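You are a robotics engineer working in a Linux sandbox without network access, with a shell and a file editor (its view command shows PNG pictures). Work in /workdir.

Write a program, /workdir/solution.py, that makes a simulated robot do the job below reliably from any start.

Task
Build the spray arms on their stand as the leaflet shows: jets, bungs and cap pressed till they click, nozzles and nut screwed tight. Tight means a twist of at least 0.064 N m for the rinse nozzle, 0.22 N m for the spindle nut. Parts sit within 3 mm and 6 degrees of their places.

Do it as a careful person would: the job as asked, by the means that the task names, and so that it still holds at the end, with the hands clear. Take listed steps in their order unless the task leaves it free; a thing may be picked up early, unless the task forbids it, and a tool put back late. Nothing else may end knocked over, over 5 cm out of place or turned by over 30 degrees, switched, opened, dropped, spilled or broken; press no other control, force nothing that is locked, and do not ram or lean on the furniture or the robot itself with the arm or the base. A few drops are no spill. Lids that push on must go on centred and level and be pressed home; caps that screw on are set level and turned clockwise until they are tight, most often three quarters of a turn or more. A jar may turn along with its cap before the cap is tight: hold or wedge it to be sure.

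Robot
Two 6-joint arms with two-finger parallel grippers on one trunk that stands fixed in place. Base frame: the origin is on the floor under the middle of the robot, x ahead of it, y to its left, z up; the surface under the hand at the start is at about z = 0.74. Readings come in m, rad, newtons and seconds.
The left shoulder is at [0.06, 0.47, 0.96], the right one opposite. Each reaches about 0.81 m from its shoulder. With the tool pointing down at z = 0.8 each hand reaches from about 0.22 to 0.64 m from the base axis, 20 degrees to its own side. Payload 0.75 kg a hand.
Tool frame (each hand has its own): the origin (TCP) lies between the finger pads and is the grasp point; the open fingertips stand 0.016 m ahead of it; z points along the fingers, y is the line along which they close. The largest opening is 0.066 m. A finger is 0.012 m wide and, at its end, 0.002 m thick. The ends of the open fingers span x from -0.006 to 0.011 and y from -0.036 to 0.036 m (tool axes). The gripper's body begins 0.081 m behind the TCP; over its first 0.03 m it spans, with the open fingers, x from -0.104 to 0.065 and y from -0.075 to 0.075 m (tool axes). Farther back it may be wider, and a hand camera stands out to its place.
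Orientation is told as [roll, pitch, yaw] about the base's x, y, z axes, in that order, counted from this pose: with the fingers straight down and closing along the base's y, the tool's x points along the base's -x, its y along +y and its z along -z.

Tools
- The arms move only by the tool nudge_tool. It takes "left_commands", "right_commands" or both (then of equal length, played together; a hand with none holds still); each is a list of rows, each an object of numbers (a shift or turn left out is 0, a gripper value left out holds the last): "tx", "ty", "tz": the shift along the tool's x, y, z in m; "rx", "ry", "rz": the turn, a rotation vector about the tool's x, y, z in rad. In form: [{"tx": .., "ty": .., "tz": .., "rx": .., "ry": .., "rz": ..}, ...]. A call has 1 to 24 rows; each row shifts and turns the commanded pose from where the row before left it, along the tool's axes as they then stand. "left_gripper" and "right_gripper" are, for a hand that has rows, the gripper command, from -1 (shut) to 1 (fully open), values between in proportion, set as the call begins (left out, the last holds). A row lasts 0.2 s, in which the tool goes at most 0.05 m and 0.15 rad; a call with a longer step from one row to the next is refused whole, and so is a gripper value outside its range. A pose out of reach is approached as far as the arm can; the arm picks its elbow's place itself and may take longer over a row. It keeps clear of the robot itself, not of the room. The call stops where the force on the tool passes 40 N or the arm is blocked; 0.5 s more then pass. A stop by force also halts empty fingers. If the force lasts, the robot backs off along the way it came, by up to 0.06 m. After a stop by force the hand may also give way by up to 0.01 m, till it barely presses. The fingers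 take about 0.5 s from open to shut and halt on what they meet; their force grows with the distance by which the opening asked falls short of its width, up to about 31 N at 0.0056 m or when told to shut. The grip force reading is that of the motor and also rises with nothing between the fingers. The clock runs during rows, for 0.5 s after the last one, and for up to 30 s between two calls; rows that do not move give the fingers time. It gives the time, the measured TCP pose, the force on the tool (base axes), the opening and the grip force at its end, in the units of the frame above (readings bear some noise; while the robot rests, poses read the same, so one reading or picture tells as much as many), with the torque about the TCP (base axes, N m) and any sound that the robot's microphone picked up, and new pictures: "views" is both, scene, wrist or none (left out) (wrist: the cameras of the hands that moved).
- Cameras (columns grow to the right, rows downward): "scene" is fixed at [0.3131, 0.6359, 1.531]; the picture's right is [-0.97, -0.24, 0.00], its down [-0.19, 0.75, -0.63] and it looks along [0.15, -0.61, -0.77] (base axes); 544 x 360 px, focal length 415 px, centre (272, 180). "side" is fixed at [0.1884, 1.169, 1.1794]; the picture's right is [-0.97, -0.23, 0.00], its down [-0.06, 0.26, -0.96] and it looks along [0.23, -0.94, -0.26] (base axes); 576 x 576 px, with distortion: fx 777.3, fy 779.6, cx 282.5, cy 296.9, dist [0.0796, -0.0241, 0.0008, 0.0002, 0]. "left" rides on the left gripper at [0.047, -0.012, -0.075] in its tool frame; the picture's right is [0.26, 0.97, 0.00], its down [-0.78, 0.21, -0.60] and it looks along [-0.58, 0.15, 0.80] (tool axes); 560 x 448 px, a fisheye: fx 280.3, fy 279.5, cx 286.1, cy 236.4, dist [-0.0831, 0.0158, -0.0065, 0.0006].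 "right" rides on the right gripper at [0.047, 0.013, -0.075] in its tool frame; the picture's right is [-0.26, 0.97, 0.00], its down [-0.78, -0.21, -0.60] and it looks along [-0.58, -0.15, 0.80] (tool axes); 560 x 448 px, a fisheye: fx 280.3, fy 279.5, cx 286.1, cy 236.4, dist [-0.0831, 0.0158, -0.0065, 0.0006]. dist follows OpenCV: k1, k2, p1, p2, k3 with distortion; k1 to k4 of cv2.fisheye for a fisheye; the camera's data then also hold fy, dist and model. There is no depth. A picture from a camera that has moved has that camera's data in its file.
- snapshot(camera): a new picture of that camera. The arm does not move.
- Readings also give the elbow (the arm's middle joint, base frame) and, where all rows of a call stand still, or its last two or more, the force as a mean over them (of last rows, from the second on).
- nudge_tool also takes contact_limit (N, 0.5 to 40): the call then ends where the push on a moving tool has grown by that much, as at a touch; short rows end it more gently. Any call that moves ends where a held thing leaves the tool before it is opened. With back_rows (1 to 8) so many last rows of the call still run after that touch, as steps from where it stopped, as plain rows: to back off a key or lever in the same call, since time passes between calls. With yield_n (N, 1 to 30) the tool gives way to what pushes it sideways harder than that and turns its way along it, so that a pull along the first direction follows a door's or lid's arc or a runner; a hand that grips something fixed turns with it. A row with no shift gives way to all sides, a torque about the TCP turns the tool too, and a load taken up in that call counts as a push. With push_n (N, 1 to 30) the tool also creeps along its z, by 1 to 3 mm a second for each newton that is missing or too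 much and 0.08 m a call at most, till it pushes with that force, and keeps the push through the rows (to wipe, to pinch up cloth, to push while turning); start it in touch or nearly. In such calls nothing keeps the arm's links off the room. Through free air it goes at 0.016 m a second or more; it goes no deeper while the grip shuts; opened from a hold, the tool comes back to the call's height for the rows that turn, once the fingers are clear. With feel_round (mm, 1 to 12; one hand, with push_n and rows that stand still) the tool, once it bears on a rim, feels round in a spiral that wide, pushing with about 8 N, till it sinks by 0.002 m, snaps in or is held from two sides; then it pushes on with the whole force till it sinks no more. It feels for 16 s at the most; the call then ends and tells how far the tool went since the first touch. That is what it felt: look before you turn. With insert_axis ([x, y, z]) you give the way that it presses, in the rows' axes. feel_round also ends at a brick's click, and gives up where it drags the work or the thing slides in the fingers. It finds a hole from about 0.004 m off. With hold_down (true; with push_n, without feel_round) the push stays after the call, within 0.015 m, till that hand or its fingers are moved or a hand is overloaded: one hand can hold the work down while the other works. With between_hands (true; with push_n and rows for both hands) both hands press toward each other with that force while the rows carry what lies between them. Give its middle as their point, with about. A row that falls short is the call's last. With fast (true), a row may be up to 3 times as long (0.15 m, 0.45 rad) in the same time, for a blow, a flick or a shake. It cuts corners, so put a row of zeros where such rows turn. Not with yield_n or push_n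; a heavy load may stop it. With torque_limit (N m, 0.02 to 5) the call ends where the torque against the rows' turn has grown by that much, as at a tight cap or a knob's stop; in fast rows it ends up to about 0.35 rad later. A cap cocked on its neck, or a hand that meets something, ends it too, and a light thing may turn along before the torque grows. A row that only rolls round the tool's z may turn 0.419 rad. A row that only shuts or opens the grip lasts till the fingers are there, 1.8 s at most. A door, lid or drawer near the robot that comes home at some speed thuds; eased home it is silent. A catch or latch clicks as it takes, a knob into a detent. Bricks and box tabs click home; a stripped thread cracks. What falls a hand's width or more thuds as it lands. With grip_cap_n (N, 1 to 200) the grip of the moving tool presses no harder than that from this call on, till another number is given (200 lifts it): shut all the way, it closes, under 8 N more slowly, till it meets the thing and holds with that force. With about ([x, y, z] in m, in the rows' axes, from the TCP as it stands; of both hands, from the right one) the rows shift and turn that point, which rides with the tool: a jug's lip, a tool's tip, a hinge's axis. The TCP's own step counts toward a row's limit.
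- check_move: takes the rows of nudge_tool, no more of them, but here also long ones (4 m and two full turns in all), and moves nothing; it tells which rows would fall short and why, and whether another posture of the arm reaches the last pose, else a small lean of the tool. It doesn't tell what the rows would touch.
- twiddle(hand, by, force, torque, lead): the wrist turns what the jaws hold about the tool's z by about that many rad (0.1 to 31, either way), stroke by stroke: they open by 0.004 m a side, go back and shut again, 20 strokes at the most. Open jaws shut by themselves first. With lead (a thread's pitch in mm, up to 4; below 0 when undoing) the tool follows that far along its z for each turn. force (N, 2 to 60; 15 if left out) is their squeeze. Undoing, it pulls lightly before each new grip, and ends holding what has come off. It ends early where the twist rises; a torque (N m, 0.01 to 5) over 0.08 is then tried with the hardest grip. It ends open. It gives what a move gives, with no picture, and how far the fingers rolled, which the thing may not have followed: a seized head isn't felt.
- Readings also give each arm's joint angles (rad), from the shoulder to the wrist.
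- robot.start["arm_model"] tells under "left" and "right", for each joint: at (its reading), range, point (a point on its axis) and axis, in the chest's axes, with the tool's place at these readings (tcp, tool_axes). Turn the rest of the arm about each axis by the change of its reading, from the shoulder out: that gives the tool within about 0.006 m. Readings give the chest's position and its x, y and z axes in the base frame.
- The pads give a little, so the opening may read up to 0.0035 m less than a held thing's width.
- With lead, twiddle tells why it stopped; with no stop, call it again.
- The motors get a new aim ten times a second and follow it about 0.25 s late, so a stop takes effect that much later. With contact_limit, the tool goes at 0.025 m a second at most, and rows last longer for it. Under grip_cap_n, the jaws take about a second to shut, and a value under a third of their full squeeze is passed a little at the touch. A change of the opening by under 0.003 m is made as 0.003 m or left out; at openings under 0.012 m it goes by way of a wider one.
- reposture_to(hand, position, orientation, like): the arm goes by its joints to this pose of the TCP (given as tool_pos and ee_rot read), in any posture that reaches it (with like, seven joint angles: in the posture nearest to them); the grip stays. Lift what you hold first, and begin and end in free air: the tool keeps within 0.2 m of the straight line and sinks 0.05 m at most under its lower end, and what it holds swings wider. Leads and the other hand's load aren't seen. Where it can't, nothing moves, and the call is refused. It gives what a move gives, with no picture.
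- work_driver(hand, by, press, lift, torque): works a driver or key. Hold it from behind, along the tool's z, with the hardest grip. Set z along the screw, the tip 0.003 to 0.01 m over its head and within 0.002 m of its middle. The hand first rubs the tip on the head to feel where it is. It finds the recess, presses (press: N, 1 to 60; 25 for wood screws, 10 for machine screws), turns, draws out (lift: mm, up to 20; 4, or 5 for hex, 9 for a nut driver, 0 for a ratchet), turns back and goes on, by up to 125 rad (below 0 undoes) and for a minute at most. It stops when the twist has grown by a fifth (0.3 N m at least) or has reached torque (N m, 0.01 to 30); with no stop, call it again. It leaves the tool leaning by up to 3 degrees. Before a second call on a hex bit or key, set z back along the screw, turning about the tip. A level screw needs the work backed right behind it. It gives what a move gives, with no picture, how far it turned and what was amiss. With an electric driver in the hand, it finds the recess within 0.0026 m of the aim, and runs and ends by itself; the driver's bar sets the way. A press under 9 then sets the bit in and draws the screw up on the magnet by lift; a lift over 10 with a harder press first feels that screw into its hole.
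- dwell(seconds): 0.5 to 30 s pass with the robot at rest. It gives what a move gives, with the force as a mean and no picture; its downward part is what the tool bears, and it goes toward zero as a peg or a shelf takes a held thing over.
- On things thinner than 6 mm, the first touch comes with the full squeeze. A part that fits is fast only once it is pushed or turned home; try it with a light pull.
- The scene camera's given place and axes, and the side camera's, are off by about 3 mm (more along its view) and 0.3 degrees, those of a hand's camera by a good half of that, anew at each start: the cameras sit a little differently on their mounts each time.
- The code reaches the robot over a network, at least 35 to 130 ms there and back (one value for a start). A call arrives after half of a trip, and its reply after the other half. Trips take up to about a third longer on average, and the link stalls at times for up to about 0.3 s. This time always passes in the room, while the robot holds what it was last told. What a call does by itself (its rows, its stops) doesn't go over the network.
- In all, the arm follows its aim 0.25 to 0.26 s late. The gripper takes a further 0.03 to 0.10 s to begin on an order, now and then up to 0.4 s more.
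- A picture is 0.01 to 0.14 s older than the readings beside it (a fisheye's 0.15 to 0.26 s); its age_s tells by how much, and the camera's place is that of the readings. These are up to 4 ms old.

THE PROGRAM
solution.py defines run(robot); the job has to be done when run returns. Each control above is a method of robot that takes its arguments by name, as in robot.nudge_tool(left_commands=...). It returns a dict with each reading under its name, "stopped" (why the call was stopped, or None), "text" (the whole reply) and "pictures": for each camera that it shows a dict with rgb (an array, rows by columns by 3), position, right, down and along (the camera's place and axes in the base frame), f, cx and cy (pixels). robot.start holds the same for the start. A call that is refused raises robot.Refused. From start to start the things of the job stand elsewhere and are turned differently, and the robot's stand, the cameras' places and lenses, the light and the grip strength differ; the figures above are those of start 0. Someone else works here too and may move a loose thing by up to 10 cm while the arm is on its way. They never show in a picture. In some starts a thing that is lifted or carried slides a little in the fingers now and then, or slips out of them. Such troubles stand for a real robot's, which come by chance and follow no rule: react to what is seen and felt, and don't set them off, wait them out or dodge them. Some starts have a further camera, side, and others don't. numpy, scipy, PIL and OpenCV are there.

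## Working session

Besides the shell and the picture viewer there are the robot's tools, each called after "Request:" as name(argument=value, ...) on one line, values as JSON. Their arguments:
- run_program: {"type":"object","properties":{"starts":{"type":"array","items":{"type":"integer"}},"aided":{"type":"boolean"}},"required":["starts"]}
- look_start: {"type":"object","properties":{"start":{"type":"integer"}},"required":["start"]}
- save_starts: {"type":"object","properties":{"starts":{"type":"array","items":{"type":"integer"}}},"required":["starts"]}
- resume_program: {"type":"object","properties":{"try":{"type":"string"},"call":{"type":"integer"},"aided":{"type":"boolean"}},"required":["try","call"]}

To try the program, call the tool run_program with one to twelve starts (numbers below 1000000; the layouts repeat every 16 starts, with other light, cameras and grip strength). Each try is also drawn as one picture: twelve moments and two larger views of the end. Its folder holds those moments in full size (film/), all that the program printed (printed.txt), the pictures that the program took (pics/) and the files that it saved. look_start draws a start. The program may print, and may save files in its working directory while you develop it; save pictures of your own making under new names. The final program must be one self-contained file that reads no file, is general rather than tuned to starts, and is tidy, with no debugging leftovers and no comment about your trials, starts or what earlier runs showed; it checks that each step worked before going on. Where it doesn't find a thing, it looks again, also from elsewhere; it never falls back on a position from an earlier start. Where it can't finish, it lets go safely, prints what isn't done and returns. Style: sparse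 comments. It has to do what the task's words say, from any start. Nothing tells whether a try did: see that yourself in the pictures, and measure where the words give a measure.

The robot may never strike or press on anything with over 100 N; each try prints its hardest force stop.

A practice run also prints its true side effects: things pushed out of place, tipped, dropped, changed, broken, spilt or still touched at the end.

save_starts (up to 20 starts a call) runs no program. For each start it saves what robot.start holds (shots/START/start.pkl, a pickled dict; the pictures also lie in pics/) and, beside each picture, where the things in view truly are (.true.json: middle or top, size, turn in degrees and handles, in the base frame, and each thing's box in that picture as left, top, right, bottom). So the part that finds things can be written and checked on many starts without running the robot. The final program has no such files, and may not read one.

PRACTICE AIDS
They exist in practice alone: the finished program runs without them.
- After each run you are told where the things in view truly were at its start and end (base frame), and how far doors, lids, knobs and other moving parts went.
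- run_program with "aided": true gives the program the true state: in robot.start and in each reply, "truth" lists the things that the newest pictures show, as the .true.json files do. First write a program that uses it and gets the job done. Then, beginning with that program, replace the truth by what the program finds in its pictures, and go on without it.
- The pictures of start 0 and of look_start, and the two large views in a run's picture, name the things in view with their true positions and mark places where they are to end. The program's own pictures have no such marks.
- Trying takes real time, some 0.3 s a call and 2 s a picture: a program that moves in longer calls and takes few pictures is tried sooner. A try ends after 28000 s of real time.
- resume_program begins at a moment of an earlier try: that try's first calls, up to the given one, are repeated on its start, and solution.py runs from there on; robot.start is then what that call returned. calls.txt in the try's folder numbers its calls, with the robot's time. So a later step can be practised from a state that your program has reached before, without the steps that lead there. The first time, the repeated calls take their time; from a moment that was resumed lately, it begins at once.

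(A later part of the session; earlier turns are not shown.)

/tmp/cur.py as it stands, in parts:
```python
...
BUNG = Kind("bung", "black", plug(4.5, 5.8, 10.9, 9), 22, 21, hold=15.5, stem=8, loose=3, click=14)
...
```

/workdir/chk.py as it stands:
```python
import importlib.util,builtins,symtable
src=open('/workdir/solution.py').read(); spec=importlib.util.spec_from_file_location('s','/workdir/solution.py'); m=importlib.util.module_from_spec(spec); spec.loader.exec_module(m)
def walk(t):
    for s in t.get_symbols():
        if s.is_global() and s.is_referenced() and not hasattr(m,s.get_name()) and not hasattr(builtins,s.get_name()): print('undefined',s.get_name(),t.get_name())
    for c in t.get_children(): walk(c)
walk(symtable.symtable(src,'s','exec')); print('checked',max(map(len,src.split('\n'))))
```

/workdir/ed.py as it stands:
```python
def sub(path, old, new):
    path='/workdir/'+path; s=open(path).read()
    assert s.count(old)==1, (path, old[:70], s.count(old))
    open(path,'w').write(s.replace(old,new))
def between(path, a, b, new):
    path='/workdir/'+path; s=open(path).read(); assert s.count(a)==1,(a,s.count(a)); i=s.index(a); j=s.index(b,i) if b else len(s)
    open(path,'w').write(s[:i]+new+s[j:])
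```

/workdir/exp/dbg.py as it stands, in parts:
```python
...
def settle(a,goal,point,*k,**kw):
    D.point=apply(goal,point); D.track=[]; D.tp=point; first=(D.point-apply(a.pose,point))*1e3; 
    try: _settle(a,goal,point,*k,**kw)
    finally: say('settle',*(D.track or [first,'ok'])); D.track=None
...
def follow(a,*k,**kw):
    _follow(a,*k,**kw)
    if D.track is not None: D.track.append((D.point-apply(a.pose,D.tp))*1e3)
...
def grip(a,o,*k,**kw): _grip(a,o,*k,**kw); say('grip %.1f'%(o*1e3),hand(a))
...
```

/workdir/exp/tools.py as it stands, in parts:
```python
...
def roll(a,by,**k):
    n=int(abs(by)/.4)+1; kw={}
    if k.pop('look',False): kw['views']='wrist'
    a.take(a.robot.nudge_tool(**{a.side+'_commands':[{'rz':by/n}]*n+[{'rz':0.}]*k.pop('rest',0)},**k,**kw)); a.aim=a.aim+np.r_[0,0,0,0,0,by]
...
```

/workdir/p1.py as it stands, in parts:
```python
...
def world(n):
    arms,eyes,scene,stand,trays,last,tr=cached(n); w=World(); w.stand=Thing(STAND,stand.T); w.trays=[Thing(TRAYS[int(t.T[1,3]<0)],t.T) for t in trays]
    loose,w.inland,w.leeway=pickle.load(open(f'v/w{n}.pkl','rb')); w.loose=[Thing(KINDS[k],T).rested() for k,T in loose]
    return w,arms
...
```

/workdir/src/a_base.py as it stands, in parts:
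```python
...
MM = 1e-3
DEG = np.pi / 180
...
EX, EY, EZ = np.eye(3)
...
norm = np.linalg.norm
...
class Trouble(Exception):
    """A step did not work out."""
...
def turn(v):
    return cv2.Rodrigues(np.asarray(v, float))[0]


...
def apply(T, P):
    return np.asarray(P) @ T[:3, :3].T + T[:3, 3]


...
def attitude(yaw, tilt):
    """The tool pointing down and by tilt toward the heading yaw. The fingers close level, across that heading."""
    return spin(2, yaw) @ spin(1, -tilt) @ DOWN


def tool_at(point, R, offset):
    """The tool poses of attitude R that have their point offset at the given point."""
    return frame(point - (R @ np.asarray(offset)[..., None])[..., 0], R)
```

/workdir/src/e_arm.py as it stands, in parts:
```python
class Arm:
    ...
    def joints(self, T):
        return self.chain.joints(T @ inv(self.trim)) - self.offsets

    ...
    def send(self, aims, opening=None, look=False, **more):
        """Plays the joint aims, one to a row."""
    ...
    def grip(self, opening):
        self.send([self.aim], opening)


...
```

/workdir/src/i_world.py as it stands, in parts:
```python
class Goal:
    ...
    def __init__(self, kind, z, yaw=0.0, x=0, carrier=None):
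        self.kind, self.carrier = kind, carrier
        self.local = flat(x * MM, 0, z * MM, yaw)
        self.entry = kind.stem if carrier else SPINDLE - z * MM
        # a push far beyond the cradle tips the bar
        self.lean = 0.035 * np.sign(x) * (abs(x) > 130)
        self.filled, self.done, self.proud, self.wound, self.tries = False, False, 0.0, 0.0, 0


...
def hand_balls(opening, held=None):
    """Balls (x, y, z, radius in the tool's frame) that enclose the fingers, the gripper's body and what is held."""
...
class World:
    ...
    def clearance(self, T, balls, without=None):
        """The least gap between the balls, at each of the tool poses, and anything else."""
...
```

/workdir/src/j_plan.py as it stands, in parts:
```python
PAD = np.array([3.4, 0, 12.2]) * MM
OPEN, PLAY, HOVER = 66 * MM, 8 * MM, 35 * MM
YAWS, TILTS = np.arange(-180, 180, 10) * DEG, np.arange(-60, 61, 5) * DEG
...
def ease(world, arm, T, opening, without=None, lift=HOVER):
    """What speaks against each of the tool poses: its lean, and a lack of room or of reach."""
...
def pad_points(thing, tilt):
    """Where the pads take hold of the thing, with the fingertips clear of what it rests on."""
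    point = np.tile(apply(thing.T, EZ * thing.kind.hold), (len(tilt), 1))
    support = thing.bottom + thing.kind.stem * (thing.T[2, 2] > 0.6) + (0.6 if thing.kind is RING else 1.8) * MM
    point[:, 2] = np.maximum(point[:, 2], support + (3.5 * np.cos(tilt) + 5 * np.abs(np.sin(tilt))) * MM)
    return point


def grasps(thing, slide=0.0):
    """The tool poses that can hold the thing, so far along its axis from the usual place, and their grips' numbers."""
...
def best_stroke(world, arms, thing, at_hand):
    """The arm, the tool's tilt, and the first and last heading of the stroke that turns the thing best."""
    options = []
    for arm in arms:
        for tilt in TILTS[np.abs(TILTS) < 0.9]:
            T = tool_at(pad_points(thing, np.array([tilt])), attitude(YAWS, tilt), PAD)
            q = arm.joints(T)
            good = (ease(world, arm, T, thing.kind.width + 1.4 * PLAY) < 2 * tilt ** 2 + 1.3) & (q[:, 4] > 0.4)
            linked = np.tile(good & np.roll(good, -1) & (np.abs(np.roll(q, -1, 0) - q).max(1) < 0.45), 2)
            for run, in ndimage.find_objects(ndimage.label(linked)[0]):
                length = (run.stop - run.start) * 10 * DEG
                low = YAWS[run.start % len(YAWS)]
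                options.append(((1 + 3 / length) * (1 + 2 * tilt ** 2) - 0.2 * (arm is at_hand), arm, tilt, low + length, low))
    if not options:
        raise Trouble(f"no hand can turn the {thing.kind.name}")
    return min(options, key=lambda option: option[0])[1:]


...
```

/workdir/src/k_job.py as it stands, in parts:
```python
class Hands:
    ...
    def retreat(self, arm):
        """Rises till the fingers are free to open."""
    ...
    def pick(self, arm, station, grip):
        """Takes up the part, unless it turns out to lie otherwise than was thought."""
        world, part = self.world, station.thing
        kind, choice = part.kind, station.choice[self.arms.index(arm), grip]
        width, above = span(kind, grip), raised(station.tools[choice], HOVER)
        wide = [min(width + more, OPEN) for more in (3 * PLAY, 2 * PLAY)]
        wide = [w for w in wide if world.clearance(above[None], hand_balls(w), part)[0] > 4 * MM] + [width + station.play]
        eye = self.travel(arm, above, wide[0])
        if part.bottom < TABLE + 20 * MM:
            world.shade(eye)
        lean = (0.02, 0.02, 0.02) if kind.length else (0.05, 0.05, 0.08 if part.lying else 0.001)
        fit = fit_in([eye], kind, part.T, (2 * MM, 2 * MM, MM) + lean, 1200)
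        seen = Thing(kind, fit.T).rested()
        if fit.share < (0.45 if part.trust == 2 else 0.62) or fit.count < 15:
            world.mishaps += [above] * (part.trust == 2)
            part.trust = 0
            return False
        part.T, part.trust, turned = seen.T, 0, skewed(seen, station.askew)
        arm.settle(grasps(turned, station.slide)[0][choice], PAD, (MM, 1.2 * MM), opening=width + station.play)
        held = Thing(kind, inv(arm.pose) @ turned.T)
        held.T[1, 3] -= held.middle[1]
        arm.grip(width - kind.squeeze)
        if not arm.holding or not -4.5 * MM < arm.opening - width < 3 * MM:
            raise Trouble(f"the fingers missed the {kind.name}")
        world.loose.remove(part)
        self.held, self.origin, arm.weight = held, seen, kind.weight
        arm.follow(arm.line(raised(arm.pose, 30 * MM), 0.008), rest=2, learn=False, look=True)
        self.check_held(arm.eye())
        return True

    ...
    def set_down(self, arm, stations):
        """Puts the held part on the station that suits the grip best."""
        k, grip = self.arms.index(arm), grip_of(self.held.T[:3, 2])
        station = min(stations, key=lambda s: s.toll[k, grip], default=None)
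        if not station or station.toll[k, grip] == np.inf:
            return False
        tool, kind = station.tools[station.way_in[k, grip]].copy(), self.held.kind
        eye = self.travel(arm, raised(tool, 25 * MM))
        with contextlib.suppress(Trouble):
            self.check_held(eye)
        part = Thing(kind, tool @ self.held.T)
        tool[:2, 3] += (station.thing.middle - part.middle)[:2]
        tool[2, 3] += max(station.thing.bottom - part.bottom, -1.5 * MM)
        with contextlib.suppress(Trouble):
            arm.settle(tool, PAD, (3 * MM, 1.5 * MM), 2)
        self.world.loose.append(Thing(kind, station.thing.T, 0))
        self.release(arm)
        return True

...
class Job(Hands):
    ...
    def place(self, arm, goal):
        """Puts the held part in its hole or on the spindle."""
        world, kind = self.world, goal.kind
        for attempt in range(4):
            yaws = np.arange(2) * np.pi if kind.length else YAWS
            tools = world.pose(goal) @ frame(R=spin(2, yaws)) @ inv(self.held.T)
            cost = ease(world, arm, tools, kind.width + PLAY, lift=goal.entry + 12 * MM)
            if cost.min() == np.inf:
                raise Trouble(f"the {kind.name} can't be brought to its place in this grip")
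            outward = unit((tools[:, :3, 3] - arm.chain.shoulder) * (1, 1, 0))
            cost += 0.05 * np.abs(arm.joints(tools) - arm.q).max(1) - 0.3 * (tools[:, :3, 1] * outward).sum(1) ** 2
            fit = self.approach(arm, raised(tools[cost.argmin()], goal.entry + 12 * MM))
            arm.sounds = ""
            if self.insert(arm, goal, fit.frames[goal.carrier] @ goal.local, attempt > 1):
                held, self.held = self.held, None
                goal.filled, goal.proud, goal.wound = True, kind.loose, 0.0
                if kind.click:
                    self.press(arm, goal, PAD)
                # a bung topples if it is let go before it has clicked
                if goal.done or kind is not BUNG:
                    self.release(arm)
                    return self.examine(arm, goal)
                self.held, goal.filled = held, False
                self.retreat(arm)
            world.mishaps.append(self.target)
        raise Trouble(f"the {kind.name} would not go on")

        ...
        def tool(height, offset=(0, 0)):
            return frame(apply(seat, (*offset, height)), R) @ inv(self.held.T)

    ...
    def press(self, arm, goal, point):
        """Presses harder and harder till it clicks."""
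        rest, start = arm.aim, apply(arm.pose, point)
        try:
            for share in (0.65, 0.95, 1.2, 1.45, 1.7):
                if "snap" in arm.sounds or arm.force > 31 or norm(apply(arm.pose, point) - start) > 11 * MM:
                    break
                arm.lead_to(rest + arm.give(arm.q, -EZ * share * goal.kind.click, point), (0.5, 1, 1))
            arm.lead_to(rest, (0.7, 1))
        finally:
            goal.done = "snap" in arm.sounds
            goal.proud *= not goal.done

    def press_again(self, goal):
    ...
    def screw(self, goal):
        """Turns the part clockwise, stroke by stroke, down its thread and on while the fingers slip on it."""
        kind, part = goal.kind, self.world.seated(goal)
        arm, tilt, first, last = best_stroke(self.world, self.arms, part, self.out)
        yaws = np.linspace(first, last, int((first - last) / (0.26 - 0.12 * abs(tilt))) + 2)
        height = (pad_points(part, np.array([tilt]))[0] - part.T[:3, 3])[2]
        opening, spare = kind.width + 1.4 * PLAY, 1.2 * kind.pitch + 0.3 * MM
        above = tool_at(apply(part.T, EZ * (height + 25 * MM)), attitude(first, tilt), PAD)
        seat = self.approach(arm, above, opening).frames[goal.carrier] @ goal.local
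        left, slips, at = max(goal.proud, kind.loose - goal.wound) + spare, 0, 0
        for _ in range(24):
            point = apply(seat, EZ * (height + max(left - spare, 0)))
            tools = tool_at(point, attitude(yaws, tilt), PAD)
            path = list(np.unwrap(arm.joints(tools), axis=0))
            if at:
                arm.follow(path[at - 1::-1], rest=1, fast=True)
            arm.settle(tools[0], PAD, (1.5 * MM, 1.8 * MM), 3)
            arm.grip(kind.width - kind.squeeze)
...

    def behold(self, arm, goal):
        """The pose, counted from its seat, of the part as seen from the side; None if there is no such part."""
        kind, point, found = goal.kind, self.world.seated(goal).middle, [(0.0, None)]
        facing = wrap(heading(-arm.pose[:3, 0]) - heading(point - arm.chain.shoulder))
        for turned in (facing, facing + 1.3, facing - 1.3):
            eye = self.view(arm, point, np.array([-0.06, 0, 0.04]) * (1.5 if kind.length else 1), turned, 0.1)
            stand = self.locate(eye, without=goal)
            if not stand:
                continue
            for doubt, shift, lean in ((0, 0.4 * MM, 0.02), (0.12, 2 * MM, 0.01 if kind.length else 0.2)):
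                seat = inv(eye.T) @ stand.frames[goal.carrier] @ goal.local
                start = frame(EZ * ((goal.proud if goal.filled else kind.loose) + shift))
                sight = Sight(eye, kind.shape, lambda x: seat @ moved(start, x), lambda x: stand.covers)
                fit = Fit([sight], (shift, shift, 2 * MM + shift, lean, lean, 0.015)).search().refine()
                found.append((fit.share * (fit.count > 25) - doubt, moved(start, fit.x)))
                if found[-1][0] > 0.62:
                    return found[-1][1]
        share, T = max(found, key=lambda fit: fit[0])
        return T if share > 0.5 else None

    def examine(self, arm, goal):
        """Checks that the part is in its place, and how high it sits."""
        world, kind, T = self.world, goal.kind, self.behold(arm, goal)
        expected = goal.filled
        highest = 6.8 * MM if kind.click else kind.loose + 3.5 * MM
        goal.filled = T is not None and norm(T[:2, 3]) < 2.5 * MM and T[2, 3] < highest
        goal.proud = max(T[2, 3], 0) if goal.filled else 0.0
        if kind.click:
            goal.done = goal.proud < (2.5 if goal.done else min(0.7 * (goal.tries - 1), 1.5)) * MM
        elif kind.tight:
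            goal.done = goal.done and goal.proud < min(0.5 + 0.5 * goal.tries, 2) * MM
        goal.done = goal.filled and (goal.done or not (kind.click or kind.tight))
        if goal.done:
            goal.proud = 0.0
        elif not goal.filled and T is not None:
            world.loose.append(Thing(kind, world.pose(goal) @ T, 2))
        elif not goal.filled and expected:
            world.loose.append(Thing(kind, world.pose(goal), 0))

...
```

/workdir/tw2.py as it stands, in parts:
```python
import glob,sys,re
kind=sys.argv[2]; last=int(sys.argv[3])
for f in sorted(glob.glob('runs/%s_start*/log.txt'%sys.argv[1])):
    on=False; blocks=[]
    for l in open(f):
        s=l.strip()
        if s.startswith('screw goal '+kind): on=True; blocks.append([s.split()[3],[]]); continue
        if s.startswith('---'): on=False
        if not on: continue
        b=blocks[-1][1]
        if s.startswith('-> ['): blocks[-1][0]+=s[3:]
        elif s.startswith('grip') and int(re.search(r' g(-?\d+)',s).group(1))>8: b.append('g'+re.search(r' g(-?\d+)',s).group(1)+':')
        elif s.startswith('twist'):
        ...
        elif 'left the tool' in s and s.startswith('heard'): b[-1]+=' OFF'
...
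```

```bash
cd /workdir; python3 tw2.py 033 nut 5; echo; python3 tw2.py 033 nozzle 2 | head -30
```

```text
10 x0[L,0,8.2,2.62] 9 g32: 9 0 4 8 | g26: 9 3 3 1 | g32: 3 7 20 | g32: 64 | TROUBLE
10 x0[L,0,7.85,2.62] 5 g32: OFF | g31: 68!5 | g32: OFF | g26: 65!5 | TROUBLE
10 x0[L,0,7.33,2.62] 3 g32: 48!12 | g31: OFF | TROUBLE
10 x0[L,0.175,0.175,-2.09] 3 g32: 15 13!14 | g31: 33 61 | TROUBLE
11 x0[R,0,3.84,-1.92] 10 g26: 7 12 11 6 | g32: 7 12 32 | g32: 72!5 | g32: 75 | =>T0.0
12 x0[R,0,3.84,-1.92] 10 g27: 7 5 -4 -5 | g27: 10 8 33 | g28: 49 | g28: 24!14 | =>T0.0
13 x0[R,0,3.84,-1.75] 11 g32: 2 2 10 | g32: 70 | g32: 17 46!6 | g33: 37 | =>T0.0
14 x0[R,0,3.67,-1.92] 11 g32: 5 -1 10 | g33: 77 | g28: 58 | g27: 1!13 | =>T0.0
15 x0[R,0,3.67,-2.09] 10 g32: 15 6 6 3 | g32: 6 4 51 | g33: 36 | g32: 34 | =>T0.0
4 x0[R,0,3.84,-1.92] 10 g33: 1 7 5 4 | g32: 6 6 54 | g32: 19 18!13 | g32: 44!10 | =>T0.0
6 x0[L,0,8.2,2.44] 9 g22: 2 10 6 7 | g23: 4 2 6 5 | g28: 6 9 44 | g28: 71 | TROUBLE
6 x0[L,0,7.85,2.62] 1 TROUBLE
6 x0[L,0,7.33,2.62] 8 g27: OFF | g27: OFF | g28: OFF | g27: OFF | TROUBLE
6 x0[L,0.0873,0.175,-2.09] 5 g23: 49 | g28: 60 | g28: 55 | g27: 73!5 | TROUBLE
7 x0[R,0,3.67,-2.09] 10 g31: 3 5 7 1 | g30: 7 4 45 | g31: 43 | g30: -10!14 | =>T0.0
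8 x0[L,0,8.2,2.44] 9 g33: 6 4 3 4 | g32: -0 5 1 6 | g32: 8 4 30 | g32: 54 | TROUBLE
8 x0[L,0,7.85,2.62] 1 TROUBLE
8 x0[L,0,7.33,2.62] 3 g32: OFF | g32: 75!8 | TROUBLE
8 x0[L,0,0.175,-2.44] 3 g33: OFF | g33: OFF | TROUBLE
9 x0[R,0,3.84,-1.75] 11 g23: 4 3 3 | g28: 62 | g23: 10!12 | g22: 62!4 | =>T0.0

10 x-118[R,0,4.01,-1.75] 7 g28: 28!3 | =>T0.0
10 x-58[L,0,8.03,2.44] 8 g27: 26 | =>T0.0
10 x118[L,0.436,0,-1.4] 19 g27: 28 | =>T0.0
10 x58[L,0.262,0.175,-1.92] 16 g27: 13 8 | =>T0.0
11 x-58[R,0,3.84,-1.75] 7 g27: 21 | =>T0.0
11 x-118[R,-0.175,1.57,-1.57] 11 g29: 30 | =>T0.0
11 x58[R,0,3.67,-1.92] 7 g28: 22!3 | =>T0.0
11 x118[R,0.262,1.92,-0.175] 15 g26: 8 23!3 | =>T0.0
12 x-118[R,0,1.92,-1.57] 9 g23: 4 24!3 | =>T0.0
12 x-58[R,0,3.84,-1.75] 7 g23: 24 | =>T0.0
12 x58[R,0.175,2.27,-0.524] 11 g23: 13 24 | =>T0.0
12 x118[R,0.349,1.75,-0.175] 16 g23: 13 25 | =>T0.0
13 x-58[R,0,4.01,-1.75] 7 g29: 31 | =>T0.0
13 x-118[R,-0.0873,1.57,-1.57] 10 g29: 33 | =>T0.0
13 x58[R,0,3.67,-1.92] 7 g28: 17 | =>T0.0
13 x118[R,0.175,2.27,-0.698] 11 g29: 28 | =>T0.0
14 x-118[R,0,3.49,-2.09] 8 g28: 30 | =>T0.0
14 x-58[R,0,3.67,-1.92] 7 g29: 34 | =>T0.0
14 x58[L,0,8.2,2.44] 7 g27: 16 | =>T0.0
14 x118[L,0,8.2,2.62] 7 g28: 24!4 | =>T0.0
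15 x118[R,0,3.84,-1.92] 8 g28: 20 | =>T0.0
15 x58[R,0,3.67,-1.92] 7 g27: 18!3 | =>T0.0
15 x-58[R,0.0873,2.09,-0.698] 10 g28: 17 23 | =>T0.0
15 x-118[R,0.436,1.57,-0.349] 18 g28: 20 2 | =>T0.0
4 x-58[R,0,3.67,-1.92] 7 g28: 17 | =>T0.0
4 x58[R,0,3.84,-1.75] 7 g28: 24!3 | =>T0.0
4 x-118[R,0,3.67,-2.09] 8 g28: 30 | =>T0.0
4 x118[L,0,8.2,2.62] 7 g28: 27 | =>T0.0
6 x-118[R,0.175,4.01,-1.57] 7 g24: 14 29 | =>T0.0
6 x-58[R,0,3.84,-1.75] 8 g23: 17!5 | =>T0.0
```

```bash
cd /workdir; mkdir -p old/v5 && cp src/*.py old/v5/ && cat > /tmp/p.py <<'EOF'
from ed import *
K='src/k_job.py'
sub('src/e_arm.py','''        self.send([self.aim], opening)
''','''        with contextlib.suppress(Trouble):
            self.send([self.aim], opening)
''')
between(K,'''        left, slips, at = max(goal.proud''','''    def behold(self''','''        limit, twist = kind.tight + 0.1 + 0.15 * abs(tilt), 0.0
        left, stops, at = max(goal.proud, kind.loose - goal.wound) + spare, 0, 0
        for _ in range(24):
            point = apply(seat, EZ * (height + max(left - spare, 0)))
            tools = tool_at(point, attitude(yaws, tilt), PAD)
            path = list(np.unwrap(arm.joints(tools), axis=0))
            if at:
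                arm.follow(path[at - 1::-1], rest=1, fast=True)
            arm.settle(tools[0], PAD, (1.5 * MM, 1.8 * MM), 3)
            arm.grip(kind.width - kind.squeeze)
            if not -4 * MM < arm.opening - kind.width < 2 * MM:
                raise Trouble(f"the fingers missed the {kind.name}")
            at = 0
            while not at or (at < len(path) - 1 and twist < limit and (left > spare or at < 8)):
                rows, strained = (4, 0.15) if left < spare + 0.3 * kind.pitch else (6, limit)
                piece = path[at + 1:][:2 if twist >= strained else rows]
                twist = self.wind(arm, piece, point, limit)
                wound = len(piece) * (yaws[0] - yaws[1]) * kind.pitch / (2 * np.pi)
                at, left, goal.wound = at + len(piece), left - wound, goal.wound + wound
                goal.proud = max(left - spare, 0)
            arm.grip(opening)
            hard = twist > limit + 0.15
            stops += (3 if hard else twist >= limit) if left < spare + kind.pitch else hard
            if left < 0 or stops > 2:
                goal.done, goal.tries = True, goal.tries + 1
                break
        self.retreat(arm)
        self.examine(arm, goal)

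    def wind(self, arm, path, point, limit):
        """Turns what is gripped at the point, and tells the twist: the limit at least if the fingers roll off."""
        try:
            arm.follow(path, rest=1, learn=False, fast=True, push=2.5)
        except Trouble:
            return limit
        return max(arm.twist(), limit * (norm((apply(arm.pose, PAD) - point)[:2]) > 4 * MM))

''')
sub(K,'''down its thread and on while the fingers slip on it."""''','''down its thread and on till it is hard to turn."""''')
sub(K,'''                goal.filled, goal.proud, goal.wound = True, kind.loose, 0.0
''','''                goal.fill()
''')
sub(K,'''                if goal.done or kind is not BUNG:''','''                if goal.clicked or kind is not BUNG:''')
sub(K,'''            goal.done = "snap" in arm.sounds
            goal.proud *= not goal.done
''','''            goal.clicked |= "snap" in arm.sounds
            goal.proud *= not goal.clicked
''')
sub(K,'''            goal.done = goal.proud < (2.5 if goal.done else min(0.7 * (goal.tries - 1), 1.5)) * MM
''','''            # a bung clicks in a little aslant, till it is pressed on its top
            goal.done = (goal.proud < (2.5 if goal.clicked else min(0.7 * (goal.tries - 1), 1.5)) * MM
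                         and goal.tries >= (kind is BUNG))
''')
sub(K,'''        arm.settle(grasps(turned, station.slide)[0][choice], PAD, (MM, 1.2 * MM), opening=width + station.play)
''','''        tool = grasps(turned, station.slide)[0][choice]
        room = [world.clearance(tool[None], hand_balls(width + more), part)[0] for more in (station.play, 3 * PLAY)]
        play = 2 * PLAY if room[1] > min(room[0] - 0.3 * MM, 3 * MM) else station.play
        arm.settle(tool, PAD, (MM, 1.2 * MM), opening=width + play)
''')
sub('src/i_world.py','''        self.filled, self.done, self.proud, self.wound, self.tries = False, False, 0.0, 0.0, 0
''','''        self.filled, self.clicked, self.done, self.proud, self.wound, self.tries = False, False, False, 0.0, 0.0, 0

    def fill(self):
        self.filled, self.clicked, self.proud, self.wound, self.tries = True, False, self.kind.loose, 0.0, 0
''')
between('src/j_plan.py','''    options = []
    for arm in arms:
        for tilt in TILTS[np.abs''','''    if not options:
        raise Trouble(f"no hand can turn''','''    options = []
    for arm, tilt in itertools.product(arms, TILTS[np.abs(TILTS) < 0.9]):
        T = tool_at(pad_points(thing, np.array([tilt])), attitude(YAWS, tilt), PAD)
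        q, cost = arm.joints(T), ease(world, arm, T, thing.kind.width + 1.4 * PLAY) - 2 * tilt ** 2
        for allowed, penalty in ((1.3, 0), (4, 8)):
            good = (cost < allowed) & (q[:, 4] > 0.4)
            linked = np.tile(good & np.roll(good, -1) & (np.abs(np.roll(q, -1, 0) - q).max(1) < 0.45), 2)
            for run, in ndimage.find_objects(ndimage.label(linked)[0]):
                length, low = (run.stop - run.start) * 10 * DEG, YAWS[run.start % len(YAWS)]
                effort = (1 + 3 / length) * (1 + 2 * tilt ** 2) - 0.2 * (arm is at_hand) + penalty
                options.append((effort, arm, tilt, low + length, low))
''')
EOF
python3 /tmp/p.py; cat ed.py; diff old/v5/k_job.py src/k_job.py; diff old/v5/j_plan.py src/j_plan.py; python3 build.py exp/dbg.py; python3 chk.py; cat src/a_base.py | head -30
```

```text
def sub(path, old, new):
    path='/workdir/'+path; s=open(path).read()
    assert s.count(old)==1, (path, old[:70], s.count(old))
    open(path,'w').write(s.replace(old,new))
def between(path, a, b, new):
    path='/workdir/'+path; s=open(path).read(); assert s.count(a)==1,(a,s.count(a)); i=s.index(a); j=s.index(b,i) if b else len(s)
    open(path,'w').write(s[:i]+new+s[j:])
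186c186,189
<         arm.settle(grasps(turned, station.slide)[0][choice], PAD, (MM, 1.2 * MM), opening=width + station.play)
---
>         tool = grasps(turned, station.slide)[0][choice]
>         room = [world.clearance(tool[None], hand_balls(width + more), part)[0] for more in (station.play, 3 * PLAY)]
>         play = 2 * PLAY if room[1] > min(room[0] - 0.3 * MM, 3 * MM) else station.play
>         arm.settle(tool, PAD, (MM, 1.2 * MM), opening=width + play)
300c303
<                 goal.filled, goal.proud, goal.wound = True, kind.loose, 0.0
---
>                 goal.fill()
304c307
<                 if goal.done or kind is not BUNG:
---
>                 if goal.clicked or kind is not BUNG:
367,368c370,371
<             goal.done = "snap" in arm.sounds
<             goal.proud *= not goal.done
---
>             goal.clicked |= "snap" in arm.sounds
>             goal.proud *= not goal.clicked
393c396
<         """Turns the part clockwise, stroke by stroke, down its thread and on while the fingers slip on it."""
---
>         """Turns the part clockwise, stroke by stroke, down its thread and on till it is hard to turn."""
401c404,405
<         left, slips, at = max(goal.proud, kind.loose - goal.wound) + spare, 0, 0
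---
>         limit, twist = kind.tight + 0.1 + 0.15 * abs(tilt), 0.0
>         left, stops, at = max(goal.proud, kind.loose - goal.wound) + spare, 0, 0
412,415c416,420
<             at, slipped = 0, False
<             while at < len(path) - 1 and not slipped and (left > spare or at < 8):
<                 piece = path[at + 1:at + (7 if left > spare + 0.3 * kind.pitch else 5)]
<                 slipped = self.wind(arm, piece, point, kind.tight + 0.1 + 0.15 * abs(tilt))
---
>             at = 0
>             while not at or (at < len(path) - 1 and twist < limit and (left > spare or at < 8)):
>                 rows, strained = (4, 0.15) if left < spare + 0.3 * kind.pitch else (6, limit)
>                 piece = path[at + 1:][:2 if twist >= strained else rows]
>                 twist = self.wind(arm, piece, point, limit)
418c423
<             slips += slipped and left < spare + kind.pitch
---
>                 goal.proud = max(left - spare, 0)
420c425,427
<             if left < 0 or slips > 2:
---
>             hard = twist > limit + 0.15
>             stops += (3 if hard else twist >= limit) if left < spare + kind.pitch else hard
>             if left < 0 or stops > 2:
423d429
<         goal.proud = max(left - spare, 0)
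428c434
<         """Turns what is gripped at the point, and tells whether it stuck: then the twist grows, or the fingers roll off."""
---
>         """Turns what is gripped at the point, and tells the twist: the limit at least if the fingers roll off."""
432,433c438,439
<             return True
<         return arm.twist() > limit or norm((apply(arm.pose, PAD) - point)[:2]) > 4 * MM
---
>             return limit
>         return max(arm.twist(), limit * (norm((apply(arm.pose, PAD) - point)[:2]) > 4 * MM))
463c469,471
<             goal.done = goal.proud < (2.5 if goal.done else min(0.7 * (goal.tries - 1), 1.5)) * MM
---
>             # a bung clicks in a little aslant, till it is pressed on its top
>             goal.done = (goal.proud < (2.5 if goal.clicked else min(0.7 * (goal.tries - 1), 1.5)) * MM
>                          and goal.tries >= (kind is BUNG))
182,186c182,186
<     for arm in arms:
<         for tilt in TILTS[np.abs(TILTS) < 0.9]:
<             T = tool_at(pad_points(thing, np.array([tilt])), attitude(YAWS, tilt), PAD)
<             q = arm.joints(T)
<             good = (ease(world, arm, T, thing.kind.width + 1.4 * PLAY) < 2 * tilt ** 2 + 1.3) & (q[:, 4] > 0.4)
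---
>     for arm, tilt in itertools.product(arms, TILTS[np.abs(TILTS) < 0.9]):
>         T = tool_at(pad_points(thing, np.array([tilt])), attitude(YAWS, tilt), PAD)
>         q, cost = arm.joints(T), ease(world, arm, T, thing.kind.width + 1.4 * PLAY) - 2 * tilt ** 2
>         for allowed, penalty in ((1.3, 0), (4, 8)):
>             good = (cost < allowed) & (q[:, 4] > 0.4)
189,191c189,191
<                 length = (run.stop - run.start) * 10 * DEG
<                 low = YAWS[run.start % len(YAWS)]
<                 options.append(((1 + 3 / length) * (1 + 2 * tilt ** 2) - 0.2 * (arm is at_hand), arm, tilt, low + length, low))
---
>                 length, low = (run.stop - run.start) * 10 * DEG, YAWS[run.start % len(YAWS)]
>                 effort = (1 + 3 / length) * (1 + 2 * tilt ** 2) - 0.2 * (arm is at_hand) + penalty
>                 options.append((effort, arm, tilt, low + length, low))
undefined y top
undefined x top
undefined z top
undefined piece top
checked 226
"""Builds the spray arm set on its stand, in the order of the leaflet."""
import contextlib
import itertools

import cv2
import numpy as np
from scipy import ndimage
from scipy.optimize import linear_sum_assignment
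from scipy.spatial.transform import Rotation

MM = 1e-3
DEG = np.pi / 180
TABLE = 0.74
EX, EY, EZ = np.eye(3)
DOWN = np.diag([-1.0, 1.0, -1.0])
norm = np.linalg.norm
cv2.setNumThreads(1)


class Trouble(Exception):
    """A step did not work out."""


def unit(v):
    return v / (norm(v, axis=-1, keepdims=True) + 1e-12)


def turn(v):
    return cv2.Rodrigues(np.asarray(v, float))[0]
```

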